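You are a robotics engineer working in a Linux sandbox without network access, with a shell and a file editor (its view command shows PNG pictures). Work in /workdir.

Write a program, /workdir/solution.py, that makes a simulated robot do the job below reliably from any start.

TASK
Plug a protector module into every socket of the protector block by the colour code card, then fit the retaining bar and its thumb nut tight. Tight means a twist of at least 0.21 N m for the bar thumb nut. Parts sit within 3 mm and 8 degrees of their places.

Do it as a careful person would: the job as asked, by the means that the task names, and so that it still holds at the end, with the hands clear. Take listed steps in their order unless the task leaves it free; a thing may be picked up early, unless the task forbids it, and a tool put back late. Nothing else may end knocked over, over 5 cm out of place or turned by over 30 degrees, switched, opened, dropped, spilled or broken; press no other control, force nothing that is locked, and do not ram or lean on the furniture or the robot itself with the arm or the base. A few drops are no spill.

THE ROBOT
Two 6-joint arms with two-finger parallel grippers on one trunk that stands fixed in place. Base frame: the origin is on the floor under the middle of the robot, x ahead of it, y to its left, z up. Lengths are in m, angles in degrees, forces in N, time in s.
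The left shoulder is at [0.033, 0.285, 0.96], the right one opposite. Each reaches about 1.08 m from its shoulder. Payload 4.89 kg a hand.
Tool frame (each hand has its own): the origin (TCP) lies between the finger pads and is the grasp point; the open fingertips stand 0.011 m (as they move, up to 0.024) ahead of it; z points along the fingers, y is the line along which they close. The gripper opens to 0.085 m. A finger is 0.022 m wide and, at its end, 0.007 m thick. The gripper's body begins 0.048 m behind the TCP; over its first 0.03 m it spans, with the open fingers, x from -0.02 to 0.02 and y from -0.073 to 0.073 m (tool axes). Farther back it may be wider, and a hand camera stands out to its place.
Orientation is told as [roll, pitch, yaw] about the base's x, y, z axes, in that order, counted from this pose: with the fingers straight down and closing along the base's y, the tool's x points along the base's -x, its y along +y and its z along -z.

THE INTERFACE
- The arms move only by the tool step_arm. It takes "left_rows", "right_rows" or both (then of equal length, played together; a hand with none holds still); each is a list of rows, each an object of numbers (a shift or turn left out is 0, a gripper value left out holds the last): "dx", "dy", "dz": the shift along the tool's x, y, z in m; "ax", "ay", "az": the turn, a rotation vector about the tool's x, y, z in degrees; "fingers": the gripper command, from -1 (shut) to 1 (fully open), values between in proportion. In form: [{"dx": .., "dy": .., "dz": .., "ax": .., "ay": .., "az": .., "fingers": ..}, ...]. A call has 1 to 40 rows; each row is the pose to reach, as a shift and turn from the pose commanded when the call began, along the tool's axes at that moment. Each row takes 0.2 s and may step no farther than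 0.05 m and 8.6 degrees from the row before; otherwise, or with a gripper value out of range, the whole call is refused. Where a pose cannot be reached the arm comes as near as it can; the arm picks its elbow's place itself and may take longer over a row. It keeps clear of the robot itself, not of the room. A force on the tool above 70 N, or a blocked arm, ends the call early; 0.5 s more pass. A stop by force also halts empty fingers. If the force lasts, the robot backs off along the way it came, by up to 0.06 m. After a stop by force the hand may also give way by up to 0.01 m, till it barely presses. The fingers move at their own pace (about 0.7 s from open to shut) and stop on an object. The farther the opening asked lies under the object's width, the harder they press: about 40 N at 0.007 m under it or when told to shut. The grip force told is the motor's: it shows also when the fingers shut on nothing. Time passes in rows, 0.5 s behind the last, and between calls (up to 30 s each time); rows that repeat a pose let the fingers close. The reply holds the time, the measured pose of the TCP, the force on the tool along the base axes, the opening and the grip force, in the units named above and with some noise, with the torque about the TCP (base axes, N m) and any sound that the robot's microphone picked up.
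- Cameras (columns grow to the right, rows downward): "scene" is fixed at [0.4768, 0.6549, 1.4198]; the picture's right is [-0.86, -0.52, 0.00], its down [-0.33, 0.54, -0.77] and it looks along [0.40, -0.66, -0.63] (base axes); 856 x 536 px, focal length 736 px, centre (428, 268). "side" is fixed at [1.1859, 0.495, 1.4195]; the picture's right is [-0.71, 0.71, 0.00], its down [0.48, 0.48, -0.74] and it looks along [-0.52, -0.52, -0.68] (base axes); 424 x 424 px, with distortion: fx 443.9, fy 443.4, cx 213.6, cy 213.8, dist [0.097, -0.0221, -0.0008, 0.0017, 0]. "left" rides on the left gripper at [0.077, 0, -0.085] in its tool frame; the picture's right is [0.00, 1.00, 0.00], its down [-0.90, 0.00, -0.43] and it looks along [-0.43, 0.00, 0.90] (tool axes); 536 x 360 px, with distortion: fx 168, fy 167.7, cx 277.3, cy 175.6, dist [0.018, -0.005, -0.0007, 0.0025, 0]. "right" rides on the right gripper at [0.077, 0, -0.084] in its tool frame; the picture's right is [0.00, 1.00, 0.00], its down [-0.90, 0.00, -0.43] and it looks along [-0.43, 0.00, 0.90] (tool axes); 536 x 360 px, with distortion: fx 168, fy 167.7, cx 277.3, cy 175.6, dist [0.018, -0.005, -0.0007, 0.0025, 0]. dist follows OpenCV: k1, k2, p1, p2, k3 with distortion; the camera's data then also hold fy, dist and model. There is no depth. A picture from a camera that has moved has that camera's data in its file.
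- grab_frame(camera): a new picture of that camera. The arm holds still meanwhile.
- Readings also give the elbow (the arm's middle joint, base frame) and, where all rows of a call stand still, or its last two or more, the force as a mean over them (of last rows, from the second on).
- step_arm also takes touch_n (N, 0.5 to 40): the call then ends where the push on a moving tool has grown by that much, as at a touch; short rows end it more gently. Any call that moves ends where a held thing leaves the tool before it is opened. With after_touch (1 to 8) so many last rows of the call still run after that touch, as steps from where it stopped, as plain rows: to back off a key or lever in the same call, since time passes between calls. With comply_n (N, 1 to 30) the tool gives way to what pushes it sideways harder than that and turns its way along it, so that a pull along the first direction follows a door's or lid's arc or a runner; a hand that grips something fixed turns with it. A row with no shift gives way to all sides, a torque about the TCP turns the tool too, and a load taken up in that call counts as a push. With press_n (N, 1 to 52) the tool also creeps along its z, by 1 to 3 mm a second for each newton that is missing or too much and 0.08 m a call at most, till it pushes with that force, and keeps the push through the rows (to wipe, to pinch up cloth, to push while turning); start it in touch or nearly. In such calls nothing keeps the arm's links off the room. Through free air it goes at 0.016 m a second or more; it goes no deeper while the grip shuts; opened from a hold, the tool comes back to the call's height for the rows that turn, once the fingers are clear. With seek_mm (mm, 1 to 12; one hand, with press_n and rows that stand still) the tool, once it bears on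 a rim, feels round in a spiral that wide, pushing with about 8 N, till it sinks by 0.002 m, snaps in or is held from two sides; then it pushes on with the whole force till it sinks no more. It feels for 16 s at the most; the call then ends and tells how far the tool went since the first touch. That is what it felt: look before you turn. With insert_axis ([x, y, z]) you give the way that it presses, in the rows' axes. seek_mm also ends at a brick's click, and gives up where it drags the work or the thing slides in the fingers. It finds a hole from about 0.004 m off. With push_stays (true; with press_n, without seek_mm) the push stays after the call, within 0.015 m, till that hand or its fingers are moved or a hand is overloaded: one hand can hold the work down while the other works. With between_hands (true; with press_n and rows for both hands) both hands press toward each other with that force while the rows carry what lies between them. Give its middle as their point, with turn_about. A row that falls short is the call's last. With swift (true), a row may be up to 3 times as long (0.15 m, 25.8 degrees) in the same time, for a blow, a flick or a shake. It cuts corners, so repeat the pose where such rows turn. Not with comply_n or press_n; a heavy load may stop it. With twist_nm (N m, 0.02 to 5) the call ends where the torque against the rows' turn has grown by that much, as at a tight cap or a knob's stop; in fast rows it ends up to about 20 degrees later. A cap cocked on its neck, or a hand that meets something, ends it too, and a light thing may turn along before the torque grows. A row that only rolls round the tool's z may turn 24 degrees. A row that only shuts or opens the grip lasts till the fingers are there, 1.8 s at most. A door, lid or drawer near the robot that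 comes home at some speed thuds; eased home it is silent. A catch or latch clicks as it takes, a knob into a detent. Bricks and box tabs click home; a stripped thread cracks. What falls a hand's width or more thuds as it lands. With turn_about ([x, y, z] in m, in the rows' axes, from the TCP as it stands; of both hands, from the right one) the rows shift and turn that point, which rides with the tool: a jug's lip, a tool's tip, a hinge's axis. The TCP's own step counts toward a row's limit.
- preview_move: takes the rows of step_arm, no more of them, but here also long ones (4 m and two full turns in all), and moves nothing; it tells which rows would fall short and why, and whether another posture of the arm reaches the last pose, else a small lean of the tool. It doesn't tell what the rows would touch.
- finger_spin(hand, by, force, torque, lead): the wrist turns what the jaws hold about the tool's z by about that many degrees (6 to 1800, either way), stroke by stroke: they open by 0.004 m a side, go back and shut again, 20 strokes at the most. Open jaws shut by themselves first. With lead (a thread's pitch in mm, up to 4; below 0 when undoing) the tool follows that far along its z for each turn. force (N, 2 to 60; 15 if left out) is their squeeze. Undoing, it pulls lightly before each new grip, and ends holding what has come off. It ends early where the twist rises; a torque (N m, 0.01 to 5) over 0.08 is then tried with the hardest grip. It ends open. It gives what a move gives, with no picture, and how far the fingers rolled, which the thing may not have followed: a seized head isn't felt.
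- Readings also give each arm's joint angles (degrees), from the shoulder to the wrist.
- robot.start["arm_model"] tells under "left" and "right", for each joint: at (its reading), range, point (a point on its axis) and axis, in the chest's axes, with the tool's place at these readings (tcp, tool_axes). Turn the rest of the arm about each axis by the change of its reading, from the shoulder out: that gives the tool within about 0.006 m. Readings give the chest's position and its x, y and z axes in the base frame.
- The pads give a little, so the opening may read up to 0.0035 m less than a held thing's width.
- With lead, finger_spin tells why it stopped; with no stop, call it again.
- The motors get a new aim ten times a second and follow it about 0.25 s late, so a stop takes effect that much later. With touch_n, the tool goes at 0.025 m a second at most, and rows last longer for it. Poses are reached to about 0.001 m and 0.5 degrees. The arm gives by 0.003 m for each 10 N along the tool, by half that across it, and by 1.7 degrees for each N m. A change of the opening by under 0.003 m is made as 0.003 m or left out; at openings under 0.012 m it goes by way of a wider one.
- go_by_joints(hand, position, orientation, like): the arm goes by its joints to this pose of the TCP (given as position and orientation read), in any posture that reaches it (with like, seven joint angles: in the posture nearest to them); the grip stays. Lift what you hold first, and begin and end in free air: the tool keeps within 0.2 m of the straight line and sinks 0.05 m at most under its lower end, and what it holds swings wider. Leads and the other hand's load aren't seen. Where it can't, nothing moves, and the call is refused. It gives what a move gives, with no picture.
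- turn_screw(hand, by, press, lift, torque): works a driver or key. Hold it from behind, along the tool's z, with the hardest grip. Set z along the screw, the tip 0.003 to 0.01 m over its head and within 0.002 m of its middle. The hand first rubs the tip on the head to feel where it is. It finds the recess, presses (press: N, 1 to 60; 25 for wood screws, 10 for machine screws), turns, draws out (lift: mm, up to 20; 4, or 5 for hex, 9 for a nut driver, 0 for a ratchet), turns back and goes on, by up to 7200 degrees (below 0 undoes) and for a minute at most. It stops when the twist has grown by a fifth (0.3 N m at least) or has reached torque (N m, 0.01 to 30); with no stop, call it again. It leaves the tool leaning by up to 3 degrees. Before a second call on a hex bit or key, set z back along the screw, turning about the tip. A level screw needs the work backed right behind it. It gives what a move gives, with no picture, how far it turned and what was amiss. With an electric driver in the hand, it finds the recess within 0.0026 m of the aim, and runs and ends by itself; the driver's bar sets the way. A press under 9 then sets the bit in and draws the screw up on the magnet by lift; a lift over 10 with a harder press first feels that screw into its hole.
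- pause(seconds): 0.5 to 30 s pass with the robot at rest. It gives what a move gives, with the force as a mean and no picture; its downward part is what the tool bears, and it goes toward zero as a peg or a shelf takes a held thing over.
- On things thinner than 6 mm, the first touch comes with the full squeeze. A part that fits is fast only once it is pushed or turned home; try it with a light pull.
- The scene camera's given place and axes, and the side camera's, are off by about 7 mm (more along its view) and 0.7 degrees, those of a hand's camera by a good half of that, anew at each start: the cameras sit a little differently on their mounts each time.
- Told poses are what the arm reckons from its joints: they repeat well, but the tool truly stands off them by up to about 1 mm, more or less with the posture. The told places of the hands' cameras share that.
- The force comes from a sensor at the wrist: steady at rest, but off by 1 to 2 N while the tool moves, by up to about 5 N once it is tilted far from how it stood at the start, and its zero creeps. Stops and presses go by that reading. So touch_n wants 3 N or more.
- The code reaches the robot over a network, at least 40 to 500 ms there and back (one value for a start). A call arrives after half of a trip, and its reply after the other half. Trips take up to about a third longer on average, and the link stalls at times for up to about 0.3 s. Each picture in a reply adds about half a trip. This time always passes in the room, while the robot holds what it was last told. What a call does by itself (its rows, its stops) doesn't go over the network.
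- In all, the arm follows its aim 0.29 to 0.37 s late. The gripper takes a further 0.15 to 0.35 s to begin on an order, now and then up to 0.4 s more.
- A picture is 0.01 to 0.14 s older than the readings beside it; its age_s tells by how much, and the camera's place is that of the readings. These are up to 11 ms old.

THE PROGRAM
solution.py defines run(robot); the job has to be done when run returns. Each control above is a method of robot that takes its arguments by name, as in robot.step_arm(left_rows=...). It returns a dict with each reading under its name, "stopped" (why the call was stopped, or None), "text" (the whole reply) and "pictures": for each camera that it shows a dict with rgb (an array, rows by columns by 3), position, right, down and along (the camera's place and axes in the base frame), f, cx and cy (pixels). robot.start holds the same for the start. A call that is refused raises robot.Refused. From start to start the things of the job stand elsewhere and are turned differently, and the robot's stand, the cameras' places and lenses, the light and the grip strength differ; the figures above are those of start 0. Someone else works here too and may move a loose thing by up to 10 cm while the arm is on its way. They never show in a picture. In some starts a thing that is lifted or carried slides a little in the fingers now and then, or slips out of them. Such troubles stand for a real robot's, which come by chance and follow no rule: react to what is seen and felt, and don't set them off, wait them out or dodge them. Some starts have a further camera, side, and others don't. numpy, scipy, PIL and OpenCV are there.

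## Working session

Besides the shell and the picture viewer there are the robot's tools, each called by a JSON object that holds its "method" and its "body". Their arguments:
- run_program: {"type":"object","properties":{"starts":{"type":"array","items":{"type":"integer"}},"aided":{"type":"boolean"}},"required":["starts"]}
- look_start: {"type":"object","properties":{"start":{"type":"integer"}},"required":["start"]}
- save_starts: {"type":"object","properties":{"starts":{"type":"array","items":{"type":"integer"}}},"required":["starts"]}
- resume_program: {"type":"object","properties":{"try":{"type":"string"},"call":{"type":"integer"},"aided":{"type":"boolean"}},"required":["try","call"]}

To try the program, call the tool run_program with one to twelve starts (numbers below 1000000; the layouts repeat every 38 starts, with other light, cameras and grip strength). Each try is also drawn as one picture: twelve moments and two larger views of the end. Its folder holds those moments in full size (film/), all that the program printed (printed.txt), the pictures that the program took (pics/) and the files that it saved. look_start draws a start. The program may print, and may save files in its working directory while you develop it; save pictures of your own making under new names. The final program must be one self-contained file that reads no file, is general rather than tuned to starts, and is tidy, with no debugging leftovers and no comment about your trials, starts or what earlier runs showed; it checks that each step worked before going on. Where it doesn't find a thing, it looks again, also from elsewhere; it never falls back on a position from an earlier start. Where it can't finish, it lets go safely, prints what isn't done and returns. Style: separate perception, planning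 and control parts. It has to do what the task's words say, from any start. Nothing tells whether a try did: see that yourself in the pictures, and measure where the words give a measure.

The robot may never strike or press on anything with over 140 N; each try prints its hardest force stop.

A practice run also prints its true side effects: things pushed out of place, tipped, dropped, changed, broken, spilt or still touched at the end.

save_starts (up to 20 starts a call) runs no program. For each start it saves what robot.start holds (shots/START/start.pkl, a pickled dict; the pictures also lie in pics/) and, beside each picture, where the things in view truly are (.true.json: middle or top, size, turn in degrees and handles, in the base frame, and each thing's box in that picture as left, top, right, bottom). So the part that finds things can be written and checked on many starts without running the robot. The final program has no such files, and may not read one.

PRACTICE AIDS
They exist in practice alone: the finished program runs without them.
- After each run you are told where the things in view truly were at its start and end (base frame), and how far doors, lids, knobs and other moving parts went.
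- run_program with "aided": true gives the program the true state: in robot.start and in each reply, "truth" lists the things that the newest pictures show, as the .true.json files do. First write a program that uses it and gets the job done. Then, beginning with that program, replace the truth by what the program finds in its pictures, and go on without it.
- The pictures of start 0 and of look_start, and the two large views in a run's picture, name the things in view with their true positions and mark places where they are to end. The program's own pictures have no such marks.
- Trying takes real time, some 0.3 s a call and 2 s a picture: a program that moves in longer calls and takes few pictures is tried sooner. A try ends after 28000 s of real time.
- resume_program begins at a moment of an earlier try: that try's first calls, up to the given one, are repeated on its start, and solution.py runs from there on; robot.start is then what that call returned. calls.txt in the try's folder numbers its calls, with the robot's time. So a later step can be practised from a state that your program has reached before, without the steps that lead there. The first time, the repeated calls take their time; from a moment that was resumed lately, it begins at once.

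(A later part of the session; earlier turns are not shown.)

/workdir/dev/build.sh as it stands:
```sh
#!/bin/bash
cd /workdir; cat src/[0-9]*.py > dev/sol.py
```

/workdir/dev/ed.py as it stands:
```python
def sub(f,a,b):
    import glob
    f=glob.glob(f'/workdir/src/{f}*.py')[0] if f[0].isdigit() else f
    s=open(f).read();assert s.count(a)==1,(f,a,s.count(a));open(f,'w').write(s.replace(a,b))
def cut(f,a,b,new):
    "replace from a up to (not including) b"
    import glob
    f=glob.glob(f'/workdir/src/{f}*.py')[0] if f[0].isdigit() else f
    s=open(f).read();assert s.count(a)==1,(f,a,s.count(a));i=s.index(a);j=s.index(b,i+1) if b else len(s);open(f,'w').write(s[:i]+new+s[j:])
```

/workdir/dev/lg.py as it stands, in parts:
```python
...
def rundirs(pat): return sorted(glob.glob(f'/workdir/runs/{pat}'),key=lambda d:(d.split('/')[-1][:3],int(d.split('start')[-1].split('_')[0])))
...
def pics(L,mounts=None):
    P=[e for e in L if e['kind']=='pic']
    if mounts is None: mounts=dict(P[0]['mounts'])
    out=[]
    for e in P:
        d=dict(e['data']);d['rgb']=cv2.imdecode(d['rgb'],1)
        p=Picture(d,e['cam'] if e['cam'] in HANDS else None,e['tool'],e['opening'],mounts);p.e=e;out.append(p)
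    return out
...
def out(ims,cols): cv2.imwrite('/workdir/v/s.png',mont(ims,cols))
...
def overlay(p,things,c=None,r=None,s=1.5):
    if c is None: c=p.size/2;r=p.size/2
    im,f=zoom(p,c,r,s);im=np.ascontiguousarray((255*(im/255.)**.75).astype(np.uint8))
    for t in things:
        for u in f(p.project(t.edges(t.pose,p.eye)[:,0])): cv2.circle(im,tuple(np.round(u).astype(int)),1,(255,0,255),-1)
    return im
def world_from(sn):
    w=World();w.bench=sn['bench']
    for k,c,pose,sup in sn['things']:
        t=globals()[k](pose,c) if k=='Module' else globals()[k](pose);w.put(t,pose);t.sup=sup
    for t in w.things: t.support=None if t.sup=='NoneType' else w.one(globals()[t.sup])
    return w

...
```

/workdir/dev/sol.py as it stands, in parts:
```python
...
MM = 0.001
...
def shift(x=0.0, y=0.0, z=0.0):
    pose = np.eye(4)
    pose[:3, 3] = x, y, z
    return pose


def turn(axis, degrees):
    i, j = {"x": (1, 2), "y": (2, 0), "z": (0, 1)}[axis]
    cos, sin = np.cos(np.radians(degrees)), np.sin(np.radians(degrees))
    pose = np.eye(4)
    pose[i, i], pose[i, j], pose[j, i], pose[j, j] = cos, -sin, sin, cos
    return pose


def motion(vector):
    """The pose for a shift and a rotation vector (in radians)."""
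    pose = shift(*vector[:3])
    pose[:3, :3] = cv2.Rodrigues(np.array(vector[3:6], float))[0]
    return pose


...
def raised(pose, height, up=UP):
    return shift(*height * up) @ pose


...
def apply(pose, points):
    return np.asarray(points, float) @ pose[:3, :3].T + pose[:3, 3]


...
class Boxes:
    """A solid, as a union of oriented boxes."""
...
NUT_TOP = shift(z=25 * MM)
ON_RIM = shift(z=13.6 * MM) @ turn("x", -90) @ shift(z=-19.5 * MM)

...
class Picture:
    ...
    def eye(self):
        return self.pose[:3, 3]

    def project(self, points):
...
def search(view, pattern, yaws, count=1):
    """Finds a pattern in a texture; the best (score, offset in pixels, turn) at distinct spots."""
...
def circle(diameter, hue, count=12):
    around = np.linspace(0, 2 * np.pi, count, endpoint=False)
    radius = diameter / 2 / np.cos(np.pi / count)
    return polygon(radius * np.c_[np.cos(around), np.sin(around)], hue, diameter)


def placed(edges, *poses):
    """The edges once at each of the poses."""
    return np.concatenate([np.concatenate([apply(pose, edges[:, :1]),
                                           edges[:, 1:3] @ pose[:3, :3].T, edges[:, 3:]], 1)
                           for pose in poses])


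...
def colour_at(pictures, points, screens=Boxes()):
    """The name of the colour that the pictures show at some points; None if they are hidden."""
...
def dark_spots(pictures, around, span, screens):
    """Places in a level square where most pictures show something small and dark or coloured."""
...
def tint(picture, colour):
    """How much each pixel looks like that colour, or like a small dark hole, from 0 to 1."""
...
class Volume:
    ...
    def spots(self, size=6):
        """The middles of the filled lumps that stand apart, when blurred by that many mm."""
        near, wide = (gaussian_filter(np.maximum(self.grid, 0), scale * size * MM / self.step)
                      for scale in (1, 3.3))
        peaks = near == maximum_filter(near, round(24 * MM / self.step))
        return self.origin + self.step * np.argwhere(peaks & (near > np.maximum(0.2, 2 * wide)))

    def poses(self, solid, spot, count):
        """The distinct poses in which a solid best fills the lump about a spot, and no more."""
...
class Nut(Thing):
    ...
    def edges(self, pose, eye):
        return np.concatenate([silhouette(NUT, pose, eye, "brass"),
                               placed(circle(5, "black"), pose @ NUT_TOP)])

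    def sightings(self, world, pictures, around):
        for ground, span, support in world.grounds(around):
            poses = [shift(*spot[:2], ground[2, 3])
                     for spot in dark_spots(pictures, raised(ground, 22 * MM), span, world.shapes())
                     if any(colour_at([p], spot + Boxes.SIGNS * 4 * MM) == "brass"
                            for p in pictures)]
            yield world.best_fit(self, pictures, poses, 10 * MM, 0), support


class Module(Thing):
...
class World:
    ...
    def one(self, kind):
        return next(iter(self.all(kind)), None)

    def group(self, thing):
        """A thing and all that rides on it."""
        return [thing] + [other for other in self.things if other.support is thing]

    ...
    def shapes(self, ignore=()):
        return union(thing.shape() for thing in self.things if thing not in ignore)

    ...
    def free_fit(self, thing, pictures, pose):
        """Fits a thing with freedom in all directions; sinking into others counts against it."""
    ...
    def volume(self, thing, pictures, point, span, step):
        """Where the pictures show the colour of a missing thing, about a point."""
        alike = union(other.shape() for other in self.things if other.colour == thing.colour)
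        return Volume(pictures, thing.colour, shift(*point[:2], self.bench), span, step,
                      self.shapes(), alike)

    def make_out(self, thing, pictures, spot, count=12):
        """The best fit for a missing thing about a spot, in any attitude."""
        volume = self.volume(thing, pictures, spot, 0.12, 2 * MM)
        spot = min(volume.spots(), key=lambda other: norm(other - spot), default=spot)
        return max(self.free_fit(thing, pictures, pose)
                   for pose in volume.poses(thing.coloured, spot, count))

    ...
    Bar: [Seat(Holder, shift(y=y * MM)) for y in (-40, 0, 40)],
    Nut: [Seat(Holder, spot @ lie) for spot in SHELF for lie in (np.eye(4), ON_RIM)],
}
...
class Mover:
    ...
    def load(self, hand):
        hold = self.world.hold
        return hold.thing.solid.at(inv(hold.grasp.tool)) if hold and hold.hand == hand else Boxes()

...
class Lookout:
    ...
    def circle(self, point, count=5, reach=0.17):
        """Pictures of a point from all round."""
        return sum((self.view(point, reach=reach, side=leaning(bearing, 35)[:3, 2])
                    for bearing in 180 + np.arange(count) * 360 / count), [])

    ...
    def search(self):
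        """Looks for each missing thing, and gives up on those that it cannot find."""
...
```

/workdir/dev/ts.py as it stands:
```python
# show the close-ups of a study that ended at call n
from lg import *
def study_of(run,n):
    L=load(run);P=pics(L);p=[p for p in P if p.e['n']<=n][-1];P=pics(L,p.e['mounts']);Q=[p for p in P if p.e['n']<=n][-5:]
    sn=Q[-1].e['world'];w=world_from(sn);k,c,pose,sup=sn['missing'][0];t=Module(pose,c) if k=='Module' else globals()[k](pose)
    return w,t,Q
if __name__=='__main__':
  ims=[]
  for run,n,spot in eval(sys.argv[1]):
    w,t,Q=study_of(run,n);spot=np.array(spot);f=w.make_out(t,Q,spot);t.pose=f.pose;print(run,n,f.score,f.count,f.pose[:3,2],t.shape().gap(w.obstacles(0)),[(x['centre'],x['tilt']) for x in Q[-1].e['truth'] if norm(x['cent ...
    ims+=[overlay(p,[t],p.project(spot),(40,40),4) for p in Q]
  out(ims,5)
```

```bash
cd /workdir/dev; cat > tn.py <<'E'
from ts import *
w,t,Q=study_of('015*start13',410)
pose=shift(.811,-.216,w.bench+.025)@turn('x',180)
f=w.free_fit(t,Q,pose);print(f.score,f.count,f.pose[:3,2],f.pose[:3,3],w.bench)
t.pose=f.pose
ims=[overlay(p,[t],p.project(np.array([.811,-.216,.752])),(40,40),4) for p in Q]
for p in Q:
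    q=copy.copy(p);q.rgb=np.repeat(tint(p,'brass')[...,None]*255,3,2);ims.append(overlay(q,[t],p.project(np.array([.811,-.216,.752])),(40,40),4))
out(ims,5)
v=w.volume(t,Q,np.array([.811,-.216,.752]),.12,.002);s=v.spots();print(s)
for p in v.poses(t.coloured,s[0],12): print(p[:3,2],p[:3,3],w.free_fit(t,Q,p).score)
E
python tn.py; grep -l "studied black module 0.28/188\|studied black module 0.31/181\|studied red module 0.46/269" ../runs/01*/out.txt
```

```text
0.7852537086933165 333 [ 0.013 -0.002 -1.   ] [ 0.811 -0.215  0.765] 0.740490275397087
[[ 0.751 -0.276  0.814]
 [ 0.811 -0.216  0.74 ]]
[ 0.322  0.419 -0.849] [ 0.754 -0.274  0.827] 0.08456772891731479
[0.411 0.15  0.899] [ 0.753 -0.27   0.805] 0.09362868684459413
[ 0.218 -0.048 -0.975] [ 0.754 -0.269  0.829] 0.07780358239803405
[-0.12   0.446 -0.887] [ 0.761 -0.275  0.829] 0.07905776682787771
[-0.099  0.368  0.925] [ 0.756 -0.273  0.805] 0.10207986330722657
[0.461 0.387 0.799] [ 0.752 -0.274  0.803] 0.06828249424109473
[ 0.322  0.419 -0.849] [ 0.752 -0.274  0.827] 0.08148833487771198
[-0.117  0.107  0.987] [ 0.757 -0.27   0.804] 0.09559541521195455
[-0.94  -0.342 -0.006] [ 0.773 -0.263  0.817] 0.07178193974527233
[ 0.43  -0.745 -0.509] [ 0.753 -0.257  0.826] 0.09138473602565068
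[-0.566  0.396  0.723] [ 0.767 -0.276  0.798] 0.07667317492074258
[-0.091  0.13  -0.987] [ 0.754 -0.272  0.829] 0.05461000422694809
../runs/015_start10/out.txt
../runs/015_start25/out.txt
../runs/015_start32/out.txt
```

View /workdir/v/s.png

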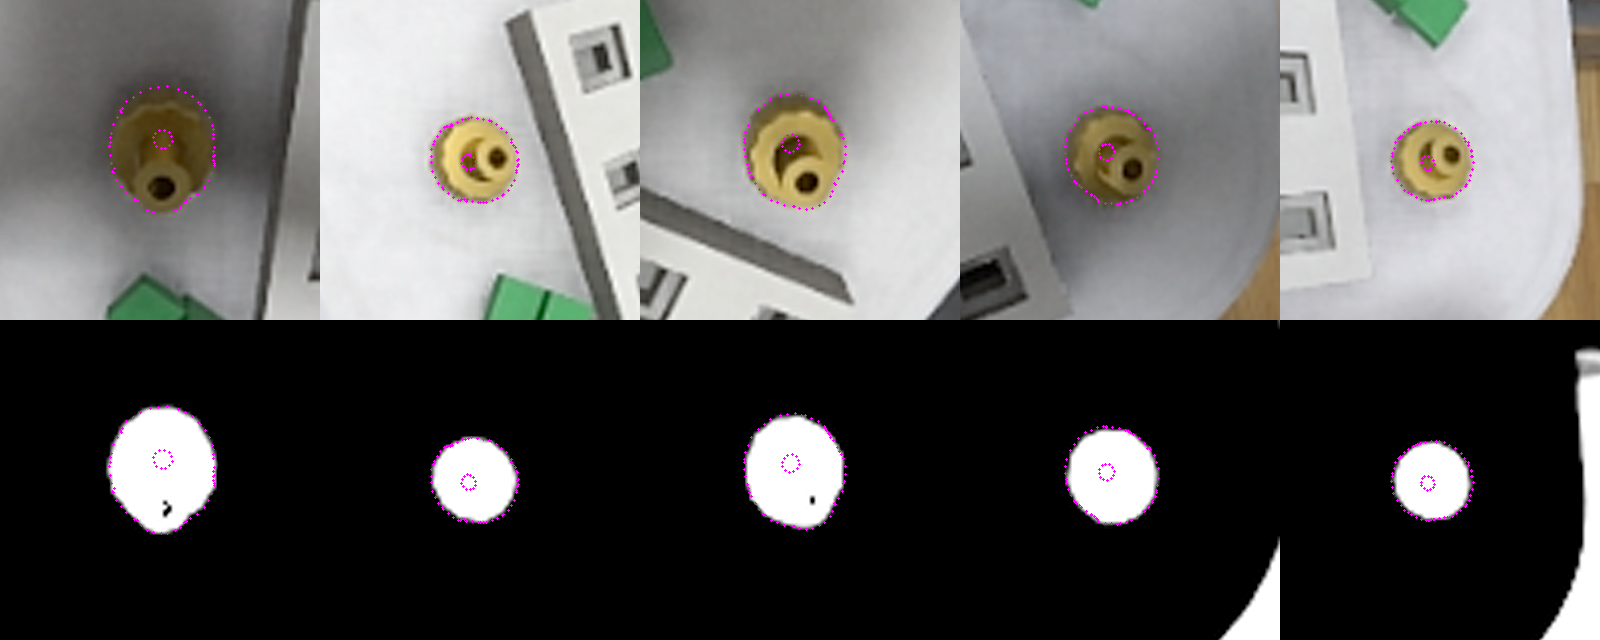

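```bash
cd /workdir/dev; cat logger.py; cat ed.py; grep -n -B3 -A3 "studied black module 0.28/188\|studied black module 0.31/181\|studied red module 0.46/269" ../runs/015*/out.txt | cut -c1-230
```

```text
# ---- development logging ----
import sys as _sys, pickle as _pk, time as _time, traceback as _tb
np.set_printoptions(suppress=True,precision=2,linewidth=200)
_LOG=[];_STATE={'truth':None,'n':0}
_call0,_pic0,_frame0,_init0=Rig.call,Rig.picture,Rig.frame,Job.__init__
def _where(): return '>'.join(f.name for f in _tb.extract_stack()[:-2] if f.filename.endswith('solution.py') and not f.name.startswith(('_','<','run')))
def _snap():
    w=_STATE['job'].world;d=lambda t:(type(t).__name__,getattr(t,'colour',None),t.pose.copy(),type(t.support).__name__)
    h=w.hold
    return dict(bench=w.bench,things=[d(t) for t in w.things],missing=[d(t) for t in w.missing],hold=h and (d(h.thing),h.hand,h.grasp.style,h.grasp.tool.copy(),h.grasp.width))
def _call(self,control,**kw):
    t=_time.time();s=_call0(self,control,**kw);r=self.reading
    if r.get('truth'):_STATE['truth']=r['truth']
    _STATE['n']+=1
    _LOG.append(dict(n=_STATE['n'],kind='call',control=control,kw={k:(v if not k.endswith('_rows') else (len(v),v[-1])) for k,v in kw.items()},where=_where(),real=_time.time()-t,read={k:v for k,v in r.items() if k not in('pictures','text')}))
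    odd={k:v for k,v in r.items() if 'reach' in k or k=='heard' and v!='snap'}
    if odd or s and 'as much as was asked' not in s: print('   #%d'%_STATE['n'],_where()[-40:],s,odd)
    return s
def _frame(self,camera):
    r=self.robot.grab_frame(camera=camera);_STATE['n']+=1
    if r.get('truth'):_STATE['truth']=r['truth']
    _STATE['data']=r['pictures'][camera];return _STATE['data']
def _pic(self,camera):
    t=_time.time();p=_pic0(self,camera);d=dict(_STATE['data']);d['rgb']=cv2.imencode('.png',d['rgb'])[1]
    _LOG.append(dict(n=_STATE['n'],kind='pic',cam=camera,data=d,tool=p.tool,opening=p.opening,mounts=dict(self.mounts),truth=_STATE['truth'],where=_where(),time=self.reading['time'],real=_time.time()-t,world=_snap()))
    return p
def _init(self,robot): _STATE['job']=self;_init0(self,robot)
Rig.call,Rig.picture,Rig.frame,Job.__init__=_call,_pic,_frame,_init
_TRUE=dict(Block=('protector block',.006),Card=('card',.05),Holder=('holder',-.01),Bar=('retaining bar',.003),Nut=('nut',.0125),Module=('protector module',.0145))
def _err(thing,pose):
    n,z=_TRUE.get(type(thing).__name__,('?',0));q=apply(pose,(0,0,z));T=[t for t in _STATE['truth'] or () if n in t['name']]
    if not T: return ''
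    t=min(T,key=lambda t:norm(t['centre']-q));return 'err(%.1f %.1f %.1f %.1f° tilt %s)'%(*((q-t['centre'])*1000),(yaw_of(pose)-t['yaw']+90)%180-90,t['tilt'])
def _desc(st):
    t=st.grasp.tool;til=np.degrees(np.arcsin(st.grasp.up@t[:3,0]));rol=np.degrees(np.arcsin(st.grasp.up@t[:3,1]))
    if st.seat: return '>'+('S%d'%(SOCKET_SEATS.index(st.seat)+1) if st.seat in SOCKET_SEATS else 'block' if st.seat.support is Block else 'P' if st.seat.depth else 'shelf')
    return ' %s:%s%s%s'%(st.hand[0].upper(),st.grasp.style,'%+.0f'%til if abs(til)>1 else '','r%.0f'%rol if abs(rol)>1 else '')
def note(what,*a):
    j=_STATE['job'];o=[]
    if what=='route': o=[a[0] and '%s %s%s'%(a[0][0].thing.name,a[0][0].thing.place.round(3),''.join(map(_desc,a[0])))]
    elif what=='labels': o=[''.join(s[0] for s in a[0])]
    elif what=='surveyed': o=['bench %.4f'%j.world.bench,*['\n      %s %s'%(t.name,_err(t,t.pose)) for t in j.world.things if t.support is None],'absent',[t.name for t in j.world.absent]]
    else:
        for v in a: o.append(v.name if isinstance(v,Thing) else '%.2f/%d moved %s %s'%(v.score,v.count,(motion_of(inv(a[0].pose)@v.pose)*[1e3,1e3,1e3,57.3,57.3,57.3]).round(1),_err(a[0],v.pose)) if isinstance(v,Fit) else v)
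        if what in('sunk','took','spun'): o.append(_err(a[0],a[0].pose))
    print('' if what=='route' else '  ','#%d t%.0f'%(_STATE['n'],j.rig.reading['time']),what,*o)
_run0=run
def run(robot):
    out=_sys.stdout;_sys.stdout=open('out.txt','w',buffering=1);t=_time.time();_STATE['truth']=robot.start.get('truth')
    _LOG.append(dict(n=0,kind='start',start=robot.start))
    try:_run0(robot)
    except Exception: _tb.print_exc(file=_sys.stdout)
    finally:
        print('real',round(_time.time()-t),'cpu',round(_time.process_time()));_pk.dump(_LOG,open('log.pkl','wb'));_sys.stdout=out
def sub(f,a,b):
    import glob
    f=glob.glob(f'/workdir/src/{f}*.py')[0] if f[0].isdigit() else f
    s=open(f).read();assert s.count(a)==1,(f,a,s.count(a));open(f,'w').write(s.replace(a,b))
def cut(f,a,b,new):
    "replace from a up to (not including) b"
    import glob
    f=glob.glob(f'/workdir/src/{f}*.py')[0] if f[0].isdigit() else f
    s=open(f).read();assert s.count(a)==1,(f,a,s.count(a));i=s.index(a);j=s.index(b,i+1) if b else len(s);open(f,'w').write(s[:i]+new+s[j:])
../runs/015_start10/out.txt-32-   #59 t126 took black module 0.2 err(-1.0 0.4 -0.3 -0.4° tilt 1)
../runs/015_start10/out.txt-33-INJECT black module handle [ 0.81 -0.13  0.78]
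../runs/015_start10/out.txt-34-Trying again: the black module slipped out of the right hand.
../runs/015_start10/out.txt:35:   #81 t168 studied black module 0.28/188 moved [   0.9    0.2  -27.5    1.7   -0.4 -177.6] err(-0.8 -0.2 0.0 2.3° tilt 0) 5
../runs/015_start10/out.txt-36-   #91 t186 studied black module 0.08/356 moved [ -73.9 -208.1   33.1  -14.3   86.8  109.4] err(-154.7 -4.1 69.2 -36.2° tilt 90) 5
../runs/015_start10/out.txt-37- #91 t186 route black module [ 0.85 -0.09  0.75] R:handle+10>S6
../runs/015_start10/out.txt-38-   #93 t193 confirm module holder 0.83/580 moved [ 0.6  0.5  0.   0.   0.  -0.2] err(-0.7 -1.0 0.2 0.4° tilt 0)
--
../runs/015_start25/out.txt-32-   #74 t166 took black module 0.2 err(0.4 0.2 -0.0 0.7° tilt 0)
../runs/015_start25/out.txt-33-INJECT black module handle [ 0.75 -0.1   0.78]
../runs/015_start25/out.txt-34-Trying again: the black module slipped out of the left hand.
../runs/015_start25/out.txt:35:   #96 t206 studied black module 0.31/181 moved [ -0.3   0.2 -29.9  -1.    0.3 179.9] err(0.7 0.4 0.7 0.3° tilt 0) 6
../runs/015_start25/out.txt-36-   #106 t224 studied black module 0.29/258 moved [-137.3   74.1  -30.8   70.6   64.8  -66.8] err(-47.2 36.6 5.0 80.9° tilt 90) 6
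../runs/015_start25/out.txt-37- #106 t224 route black module [ 0.79 -0.06  0.75] L:handle>S8
../runs/015_start25/out.txt-38-   #108 t230 confirm module holder 0.86/376 moved [-0.1  0.   0.   0.   0.  -0. ] err(0.9 0.4 0.5 -0.2° tilt 0)
--
../runs/015_start32/out.txt-23-   #46 t122 took red module 0.2 err(-0.1 -0.3 -0.0 -0.0° tilt 0)
../runs/015_start32/out.txt-24-INJECT red module handle [0.84 0.04 0.79]
../runs/015_start32/out.txt-25-Trying again: the red module slipped out of the left hand.
../runs/015_start32/out.txt:26:   #68 t166 studied red module 0.46/269 moved [  0.7   0.9 -31.6 -63.8   4.8 166.6] err(-0.2 -0.6 0.7 0.4° tilt 43) 1
../runs/015_start32/out.txt-27-   #80 t195 studied red module 0.15/177 moved [-224.5   97.    27.1   -1.3  178.2   20.4] err(140.8 -52.7 26.4 -2.3° tilt 0) 1
../runs/015_start32/out.txt-28-   #114 t286 studied red module 0.34/361 moved [ -39.9  195.3  -40.9  130.2    5.5 -120.6] err(151.4 4.1 -16.7 12.0° tilt 0) 1
../runs/015_start32/out.txt-29- #116 t295 route black module [ 0.8  -0.    0.75] L:handle>S11
```

```bash
cd /workdir/dev; cat > tst.py <<'E'
# regression of make_out over logged studies whose spot really held the thing
from ts import *
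import re
tot=0
for d in rundirs('01[3-9]*'):
    rows=[l for l in open(d+'/out.txt') if ' studied ' in l]
    L=None
    for l in rows:
        m=re.search(r'#(\d+) t\d+ studied (.*?) (-?[\d.]+)/.*err\((\S+) (\S+) (\S+) .*tilt (\d+)',l)
        if not m: continue
        e=np.array(list(map(float,m.group(4,5,6))))
        if norm(e)>9.5: continue
        n=int(m[1]);L=L or load(d)
        E=[e for e in L if e['kind']=='pic' and e['n']<=n and 'circle' in e['where'] and e['n']>n-16][-5:]
        Q=pics(E,E[-1]['mounts']);sn=E[-1]['world'];w=world_from(sn);k,c,pose,sup=sn['missing'][0];t=Module(pose,c) if k=='Module' else globals()[k](pose)
        t.support=None if sup=='NoneType' else w.one(globals()[sup])
        # the point looked at
        A=sum(np.eye(3)-np.outer(p.pose[:3,2],p.pose[:3,2]) for p in Q);b=sum((np.eye(3)-np.outer(p.pose[:3,2],p.pose[:3,2]))@p.eye for p in Q);s=np.linalg.solve(A,b)
        T=min((x for x in E[-1]['truth'] if ('nut' if k=='Nut' else 'protector module') in x['name']),key=lambda x:norm(x['centre']-s))
        f=w.make_out(t,Q,np.array(T['centre']))
        print(d[-11:],n,m[2],'was',m[3],e,'now %.2f'%f.score,((apply(f.pose,(0,0,.0125 if k=='Nut' else .0145))-T['centre'])*1000).round(1),'tilt',T['tilt'],round(np.degrees(np.arccos(f.pose[2,2]))),flush=True)
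E
python - <<'E'
from ed import *
sub('24','''        near, wide = (gaussian_filter(np.maximum(self.grid, 0), scale * size * MM / self.step)
                      for scale in (1, 3.3))
''','''        filled, cells = np.maximum(self.grid, 0), size * MM / self.step
        near = gaussian_filter(filled, cells, mode="constant")
        wide = gaussian_filter(filled, 3.3 * cells)
''')
sub('25','''                               placed(circle(5, "black"), pose @ NUT_TOP)])''','''                               placed(circle(5, "black"), pose, pose @ NUT_TOP)])''')
sub('25','''            poses = [shift(*spot[:2], ground[2, 3])
                     for spot in dark_spots(pictures, raised(ground, 22 * MM), span, world.shapes())
                     if any(colour_at([p], spot + Boxes.SIGNS * 4 * MM) == "brass"
                            for p in pictures)]
''','''            poses = [shift(*spot[:2], ground[2, 3]) @ lie
                     for spot in dark_spots(pictures, raised(ground, 22 * MM), span, world.shapes())
                     if any(colour_at([p], spot + Boxes.SIGNS * 4 * MM) == "brass"
                            for p in pictures)
                     for lie in (ON_FOOT, ON_HEAD)]
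''')
sub('15','''ON_RIM = ''','''ON_FOOT = np.eye(4)
ON_HEAD = NUT_TOP @ turn("x", 180)
ON_RIM = ''')
sub('44','for lie in (np.eye(4), ON_RIM)','for lie in (ON_FOOT, ON_RIM)')
E
./build.sh; time python tst.py
```

```text
013_start44 98 black module was 0.90 [ 1.  -0.   1.5] now 0.91 [1.  0.2 1.7] tilt 0 1
013_start49 397 thumb nut was 0.77 [ 0.9  0.9 -0.1] now 0.77 [0.8 0.6 0.1] tilt 0 3
013_start60 254 black module was 0.84 [-0.  -0.7 -0.1] now 0.33 [-46.2 -58.8 -16.8] tilt 1 179
013_start65 237 blue module was 0.74 [0.7 0.9 0. ] now 0.26 [ 29.4 -65.  -14.1] tilt 1 145
013_start71 380 green module was 0.75 [ 0.1 -0.6  0.4] now 0.75 [-0.1 -0.6  0.4] tilt 0 1
013_start73 55 black module was 0.89 [ 0.2 -1.   0.6] now 0.90 [ 0.2 -1.2  0.7] tilt 0 2
/015_start8 44 black module was 0.74 [-1.  -0.2 -0.8] now 0.74 [-1.  -0.2 -0.8] tilt 90 90
/015_start8 85 blue module was 0.73 [-1.4  0.7 -0.5] now 0.39 [-8.2 42.3 -3.6] tilt 0 177
/015_start8 330 blue module was 0.74 [-0.3 -0.9 -0.4] now 0.74 [ 19.7 -49.9 -29.5] tilt 0 91
/015_start8 390 black module was 0.87 [-1.2 -0.  -0.7] now 0.87 [-1.1 -0.  -0.7] tilt 90 90
015_start10 81 black module was 0.28 [-0.8 -0.2  0. ] now 0.28 [-0.8 -0.2 -0. ] tilt 0 1
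015_start10 185 red module was 0.82 [-0.4 -0.1 -0.3] now 0.82 [-0.4 -0.1 -0.3] tilt 0 0
015_start10 212 red module was 0.56 [-1.3 -0.4  1.4] now -0.12 [  6.9 -10.   -6.7] tilt 0 97
015_start10 240 red module was 0.51 [-1.4 -0.3  4.6] now -0.13 [  4.3 -13.6  -5.4] tilt 0 93
015_start10 297 red module was 0.80 [-0.5 -0.7 -0.4] now 0.80 [-0.6 45.3 -5.4] tilt 0 90
015_start10 417 red module was 0.55 [-1.6  0.1  3. ] now 0.08 [-0.2  0.1 -0.3] tilt 0 0
015_start10 445 red module was 0.53 [-1.7 -0.1  1.3] now -0.02 [-0.3  0.1 -0.1] tilt 0 4
015_start10 487 red module was 0.54 [-1.6 -0.4  1.9] now 0.06 [-0.5  0.2 -0.3] tilt 0 1
015_start10 515 red module was 0.54 [-1.4 -0.1  1.1] now 0.09 [-0.2  0.2 -0.5] tilt 0 1
015_start13 68 black module was 0.94 [-0.   0.1  0.3] now 0.93 [-0.   0.1  0.3] tilt 0 2
015_start13 97 blue module was 0.81 [ 0.6 -0.3  1.2] now 0.81 [ 0.4 -0.4  1.6] tilt 0 1
015_start13 157 black module was 0.88 [-0.3 -0.3  0. ] now 0.88 [-0.3 42.7  0. ] tilt 0 1
015_start13 248 black module was 0.79 [-0.3 -0.3  0.1] now 0.79 [ 13.7 -22.3  -4.9] tilt 0 90
015_start13 302 blue module was 0.73 [0.4 0.5 1.2] now 0.73 [0.4 0.5 1.1] tilt 90 87
015_start13 410 thumb nut was 0.36 [ 1.6 -2.5 -1.9] now 0.78 [0.3 0.4 0.5] tilt 180 179
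015_start13 466 thumb nut was 0.31 [-1.6  3.  -2.5] now 0.77 [0.7 0.  0.7] tilt 180 179
015_start13 552 thumb nut was 0.27 [-1.3 -2.8 -4.8] now 0.79 [ 0.3 -0.2  0.6] tilt 180 179
015_start13 615 thumb nut was 0.32 [ 0.2 -0.  -2.7] now 0.79 [0.5 0.3 0.6] tilt 180 179
015_start13 651 thumb nut was 0.33 [ 0.2  2.1 -1.9] now 0.79 [-0.3  0.3  0.9] tilt 180 180
015_start16 137 red module was 0.77 [ 0.3  0.1 -0.1] now 0.78 [ 0.3  0.1 -0.3] tilt 0 1
015_start16 166 blue module was 0.85 [ 0.5 -0.1  0.3] now 0.85 [ 0.4 -0.4  0.3] tilt 0 2
015_start16 267 green module was 0.72 [-0.5 -0.2 -2.1] now 0.36 [ 52.4 -20.  -12.6] tilt 2 167
015_start16 333 black module was 0.73 [ 0.4  0.4 -0.1] now 0.53 [ 0.6 -0.   1. ] tilt 90 88
015_start16 408 green module was 0.73 [-0.6 -0.1 -2.1] now 0.34 [ 53.8 -18.4 -14.3] tilt 2 161
015_start16 426 green module was 0.71 [-0.5 -0.2 -2.4] now 0.38 [ 53.1 -18.9 -12.6] tilt 2 166
015_start18 180 red module was 0.74 [ 0.8  0.2 -0.1] now 0.43 [ 17.7 -45.3 -28. ] tilt 0 81
015_start18 268 red module was 0.69 [-0.6  0.3 -0.2] now 0.69 [-0.6  0.3 -0.3] tilt 83 80
015_start18 377 thumb nut was 0.74 [ 0.5 -0.7 -0.2] now 0.74 [ 0.6 -0.6 -0.2] tilt 0 2
015_start18 404 thumb nut was 0.75 [-0.5  0.1 -0.7] now 0.74 [-0.5  0.2 -0.8] tilt 64 63
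015_start25 55 black module was 0.88 [ 0.6  0.6 -0. ] now 0.87 [ 0.6  0.6 -0. ] tilt 0 1
015_start25 96 black module was 0.31 [0.7 0.4 0.7] now 0.32 [0.7 0.4 0.8] tilt 0 1
015_start25 202 green module was 0.74 [0.2 0.4 0.7] now 0.74 [0.2 0.4 0.7] tilt 0 1
015_start25 231 green module was 0.77 [-0.3 -0.4 -0.4] now 0.77 [-0.3 -0.4 -0.4] tilt 90 90
015_start25 260 red module was 0.79 [0.8 0.4 1.3] now 0.78 [0.7 0.4 1.3] tilt 0 3
015_start25 288 blue module was 0.80 [1.2 0.9 2. ] now 0.81 [1.1 0.6 2.4] tilt 0 1
015_start25 342 green module was 0.73 [-0.2  0.3  0.2] now 0.72 [-0.2  0.5  0.5] tilt 0 1
015_start25 372 green module was 0.77 [ 0.1 -0.1  1.9] now 0.77 [ 0.1 -0.2  2. ] tilt 0 1
015_start25 447 red module was 0.80 [1.3 0.2 1.1] now 0.79 [1.3 0.2 1.2] tilt 0 3
015_start28 44 black module was 0.84 [ 0.6 -0.  -0.4] now 0.84 [ 0.6 -0.  -0.4] tilt 90 91
015_start28 127 green module was 0.78 [ 0.4 -0.4 -0.6] now 0.35 [-12.2  46.9  -3.6] tilt 0 176
015_start28 253 blue module was 0.74 [-0.3  0.1  0.8] now 0.74 [-0.3  0.1  0.9] tilt 90 87
015_start28 420 green module was 0.77 [-0.4  0.2  0.2] now 0.77 [-0.5  0.2  0.2] tilt 97 99
015_start32 68 red module was 0.46 [-0.2 -0.6  0.7] now 0.46 [-0.2 -0.6  0.7] tilt 43 42
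015_start32 154 black module was 0.27 [-0.1 -0.7  0.1] now 0.33 [ 0.  -5.   1.4] tilt 0 88
015_start32 238 blue module was 0.83 [ 0.1 -0.3  1.2] now 0.83 [ 0.1 -0.3  1.1] tilt 0 3
015_start32 323 blue module was 0.84 [ 0.1 -0.   1.3] now 0.84 [ 0.  -0.   1.3] tilt 0 3
015_start32 422 red module was 0.41 [3.2 3.  7.9] now 0.40 [ 0.1 -0.4  0.3] tilt 39 39
015_start32 471 red module was 0.85 [ 0.5 -0.2  0.2] now 0.85 [ 0.5 -0.2  0.2] tilt 39 40
015_start32 590 thumb nut was 0.81 [0.4 0.6 0.6] now 0.80 [0.4 0.4 0.3] tilt 0 2
real	2m32.775s
user	3m0.951s
sys	0m0.528s
```

```bash
cd /workdir/dev; python - <<'E'
from ed import *
cut('tst.py','        # the point looked at','        T=min','''        mv=np.array(list(map(float,re.search(r'moved \\[(.*?)\\]',l)[1].split())))/[1e3,1e3,1e3,57.3,57.3,57.3];s=apply(pose@motion(mv),(0,0,.014))
''')
E
time python tst.py | awk '{ for(i=1;i<=NF;i++){if($i=="was")a=$(i+1); if($i=="now")b=$(i+1)}; if (a-b>0.03||b-a>0.03||b<0.6) print }'
```

```text
015_start10 81 black module was 0.28 [-0.8 -0.2  0. ] now 0.28 [-0.8 -0.2 -0. ] tilt 0 1
015_start10 212 red module was 0.56 [-1.3 -0.4  1.4] now 0.54 [-1.4 -0.   1.8] tilt 90 88
015_start10 240 red module was 0.51 [-1.4 -0.3  4.6] now 0.53 [-1.6 -0.3  1.4] tilt 90 89
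015_start10 417 red module was 0.55 [-1.6  0.1  3. ] now 0.55 [-1.3 -0.3  1.3] tilt 90 87
015_start10 445 red module was 0.53 [-1.7 -0.1  1.3] now 0.51 [-1.3 -0.3  5.6] tilt 90 102
015_start10 487 red module was 0.54 [-1.6 -0.4  1.9] now 0.54 [-1.5 -0.3  1.6] tilt 90 86
015_start10 515 red module was 0.54 [-1.4 -0.1  1.1] now 0.54 [-1.5  0.   1.1] tilt 90 86
015_start13 410 thumb nut was 0.36 [ 1.6 -2.5 -1.9] now 0.78 [0.3 0.4 0.5] tilt 180 179
015_start13 466 thumb nut was 0.31 [-1.6  3.  -2.5] now 0.77 [0.7 0.  0.7] tilt 180 179
015_start13 552 thumb nut was 0.27 [-1.3 -2.8 -4.8] now 0.79 [ 0.3 -0.2  0.6] tilt 180 179
015_start13 615 thumb nut was 0.32 [ 0.2 -0.  -2.7] now 0.79 [0.5 0.3 0.6] tilt 180 179
015_start13 651 thumb nut was 0.33 [ 0.2  2.1 -1.9] now 0.79 [-0.3  0.3  0.9] tilt 180 180
015_start16 333 black module was 0.73 [ 0.4  0.4 -0.1] now 0.53 [ 0.6 -0.   1. ] tilt 90 88
015_start25 96 black module was 0.31 [0.7 0.4 0.7] now 0.32 [0.7 0.4 0.8] tilt 0 1
015_start32 68 red module was 0.46 [-0.2 -0.6  0.7] now 0.46 [-0.2 -0.6  0.7] tilt 43 42
015_start32 154 black module was 0.27 [-0.1 -0.7  0.1] now 0.33 [ 0.  -5.   1.4] tilt 0 88
015_start32 422 red module was 0.41 [3.2 3.  7.9] now 0.40 [ 0.1 -0.4  0.3] tilt 39 39
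real	2m39.860s
user	3m8.905s
sys	0m0.587s
```

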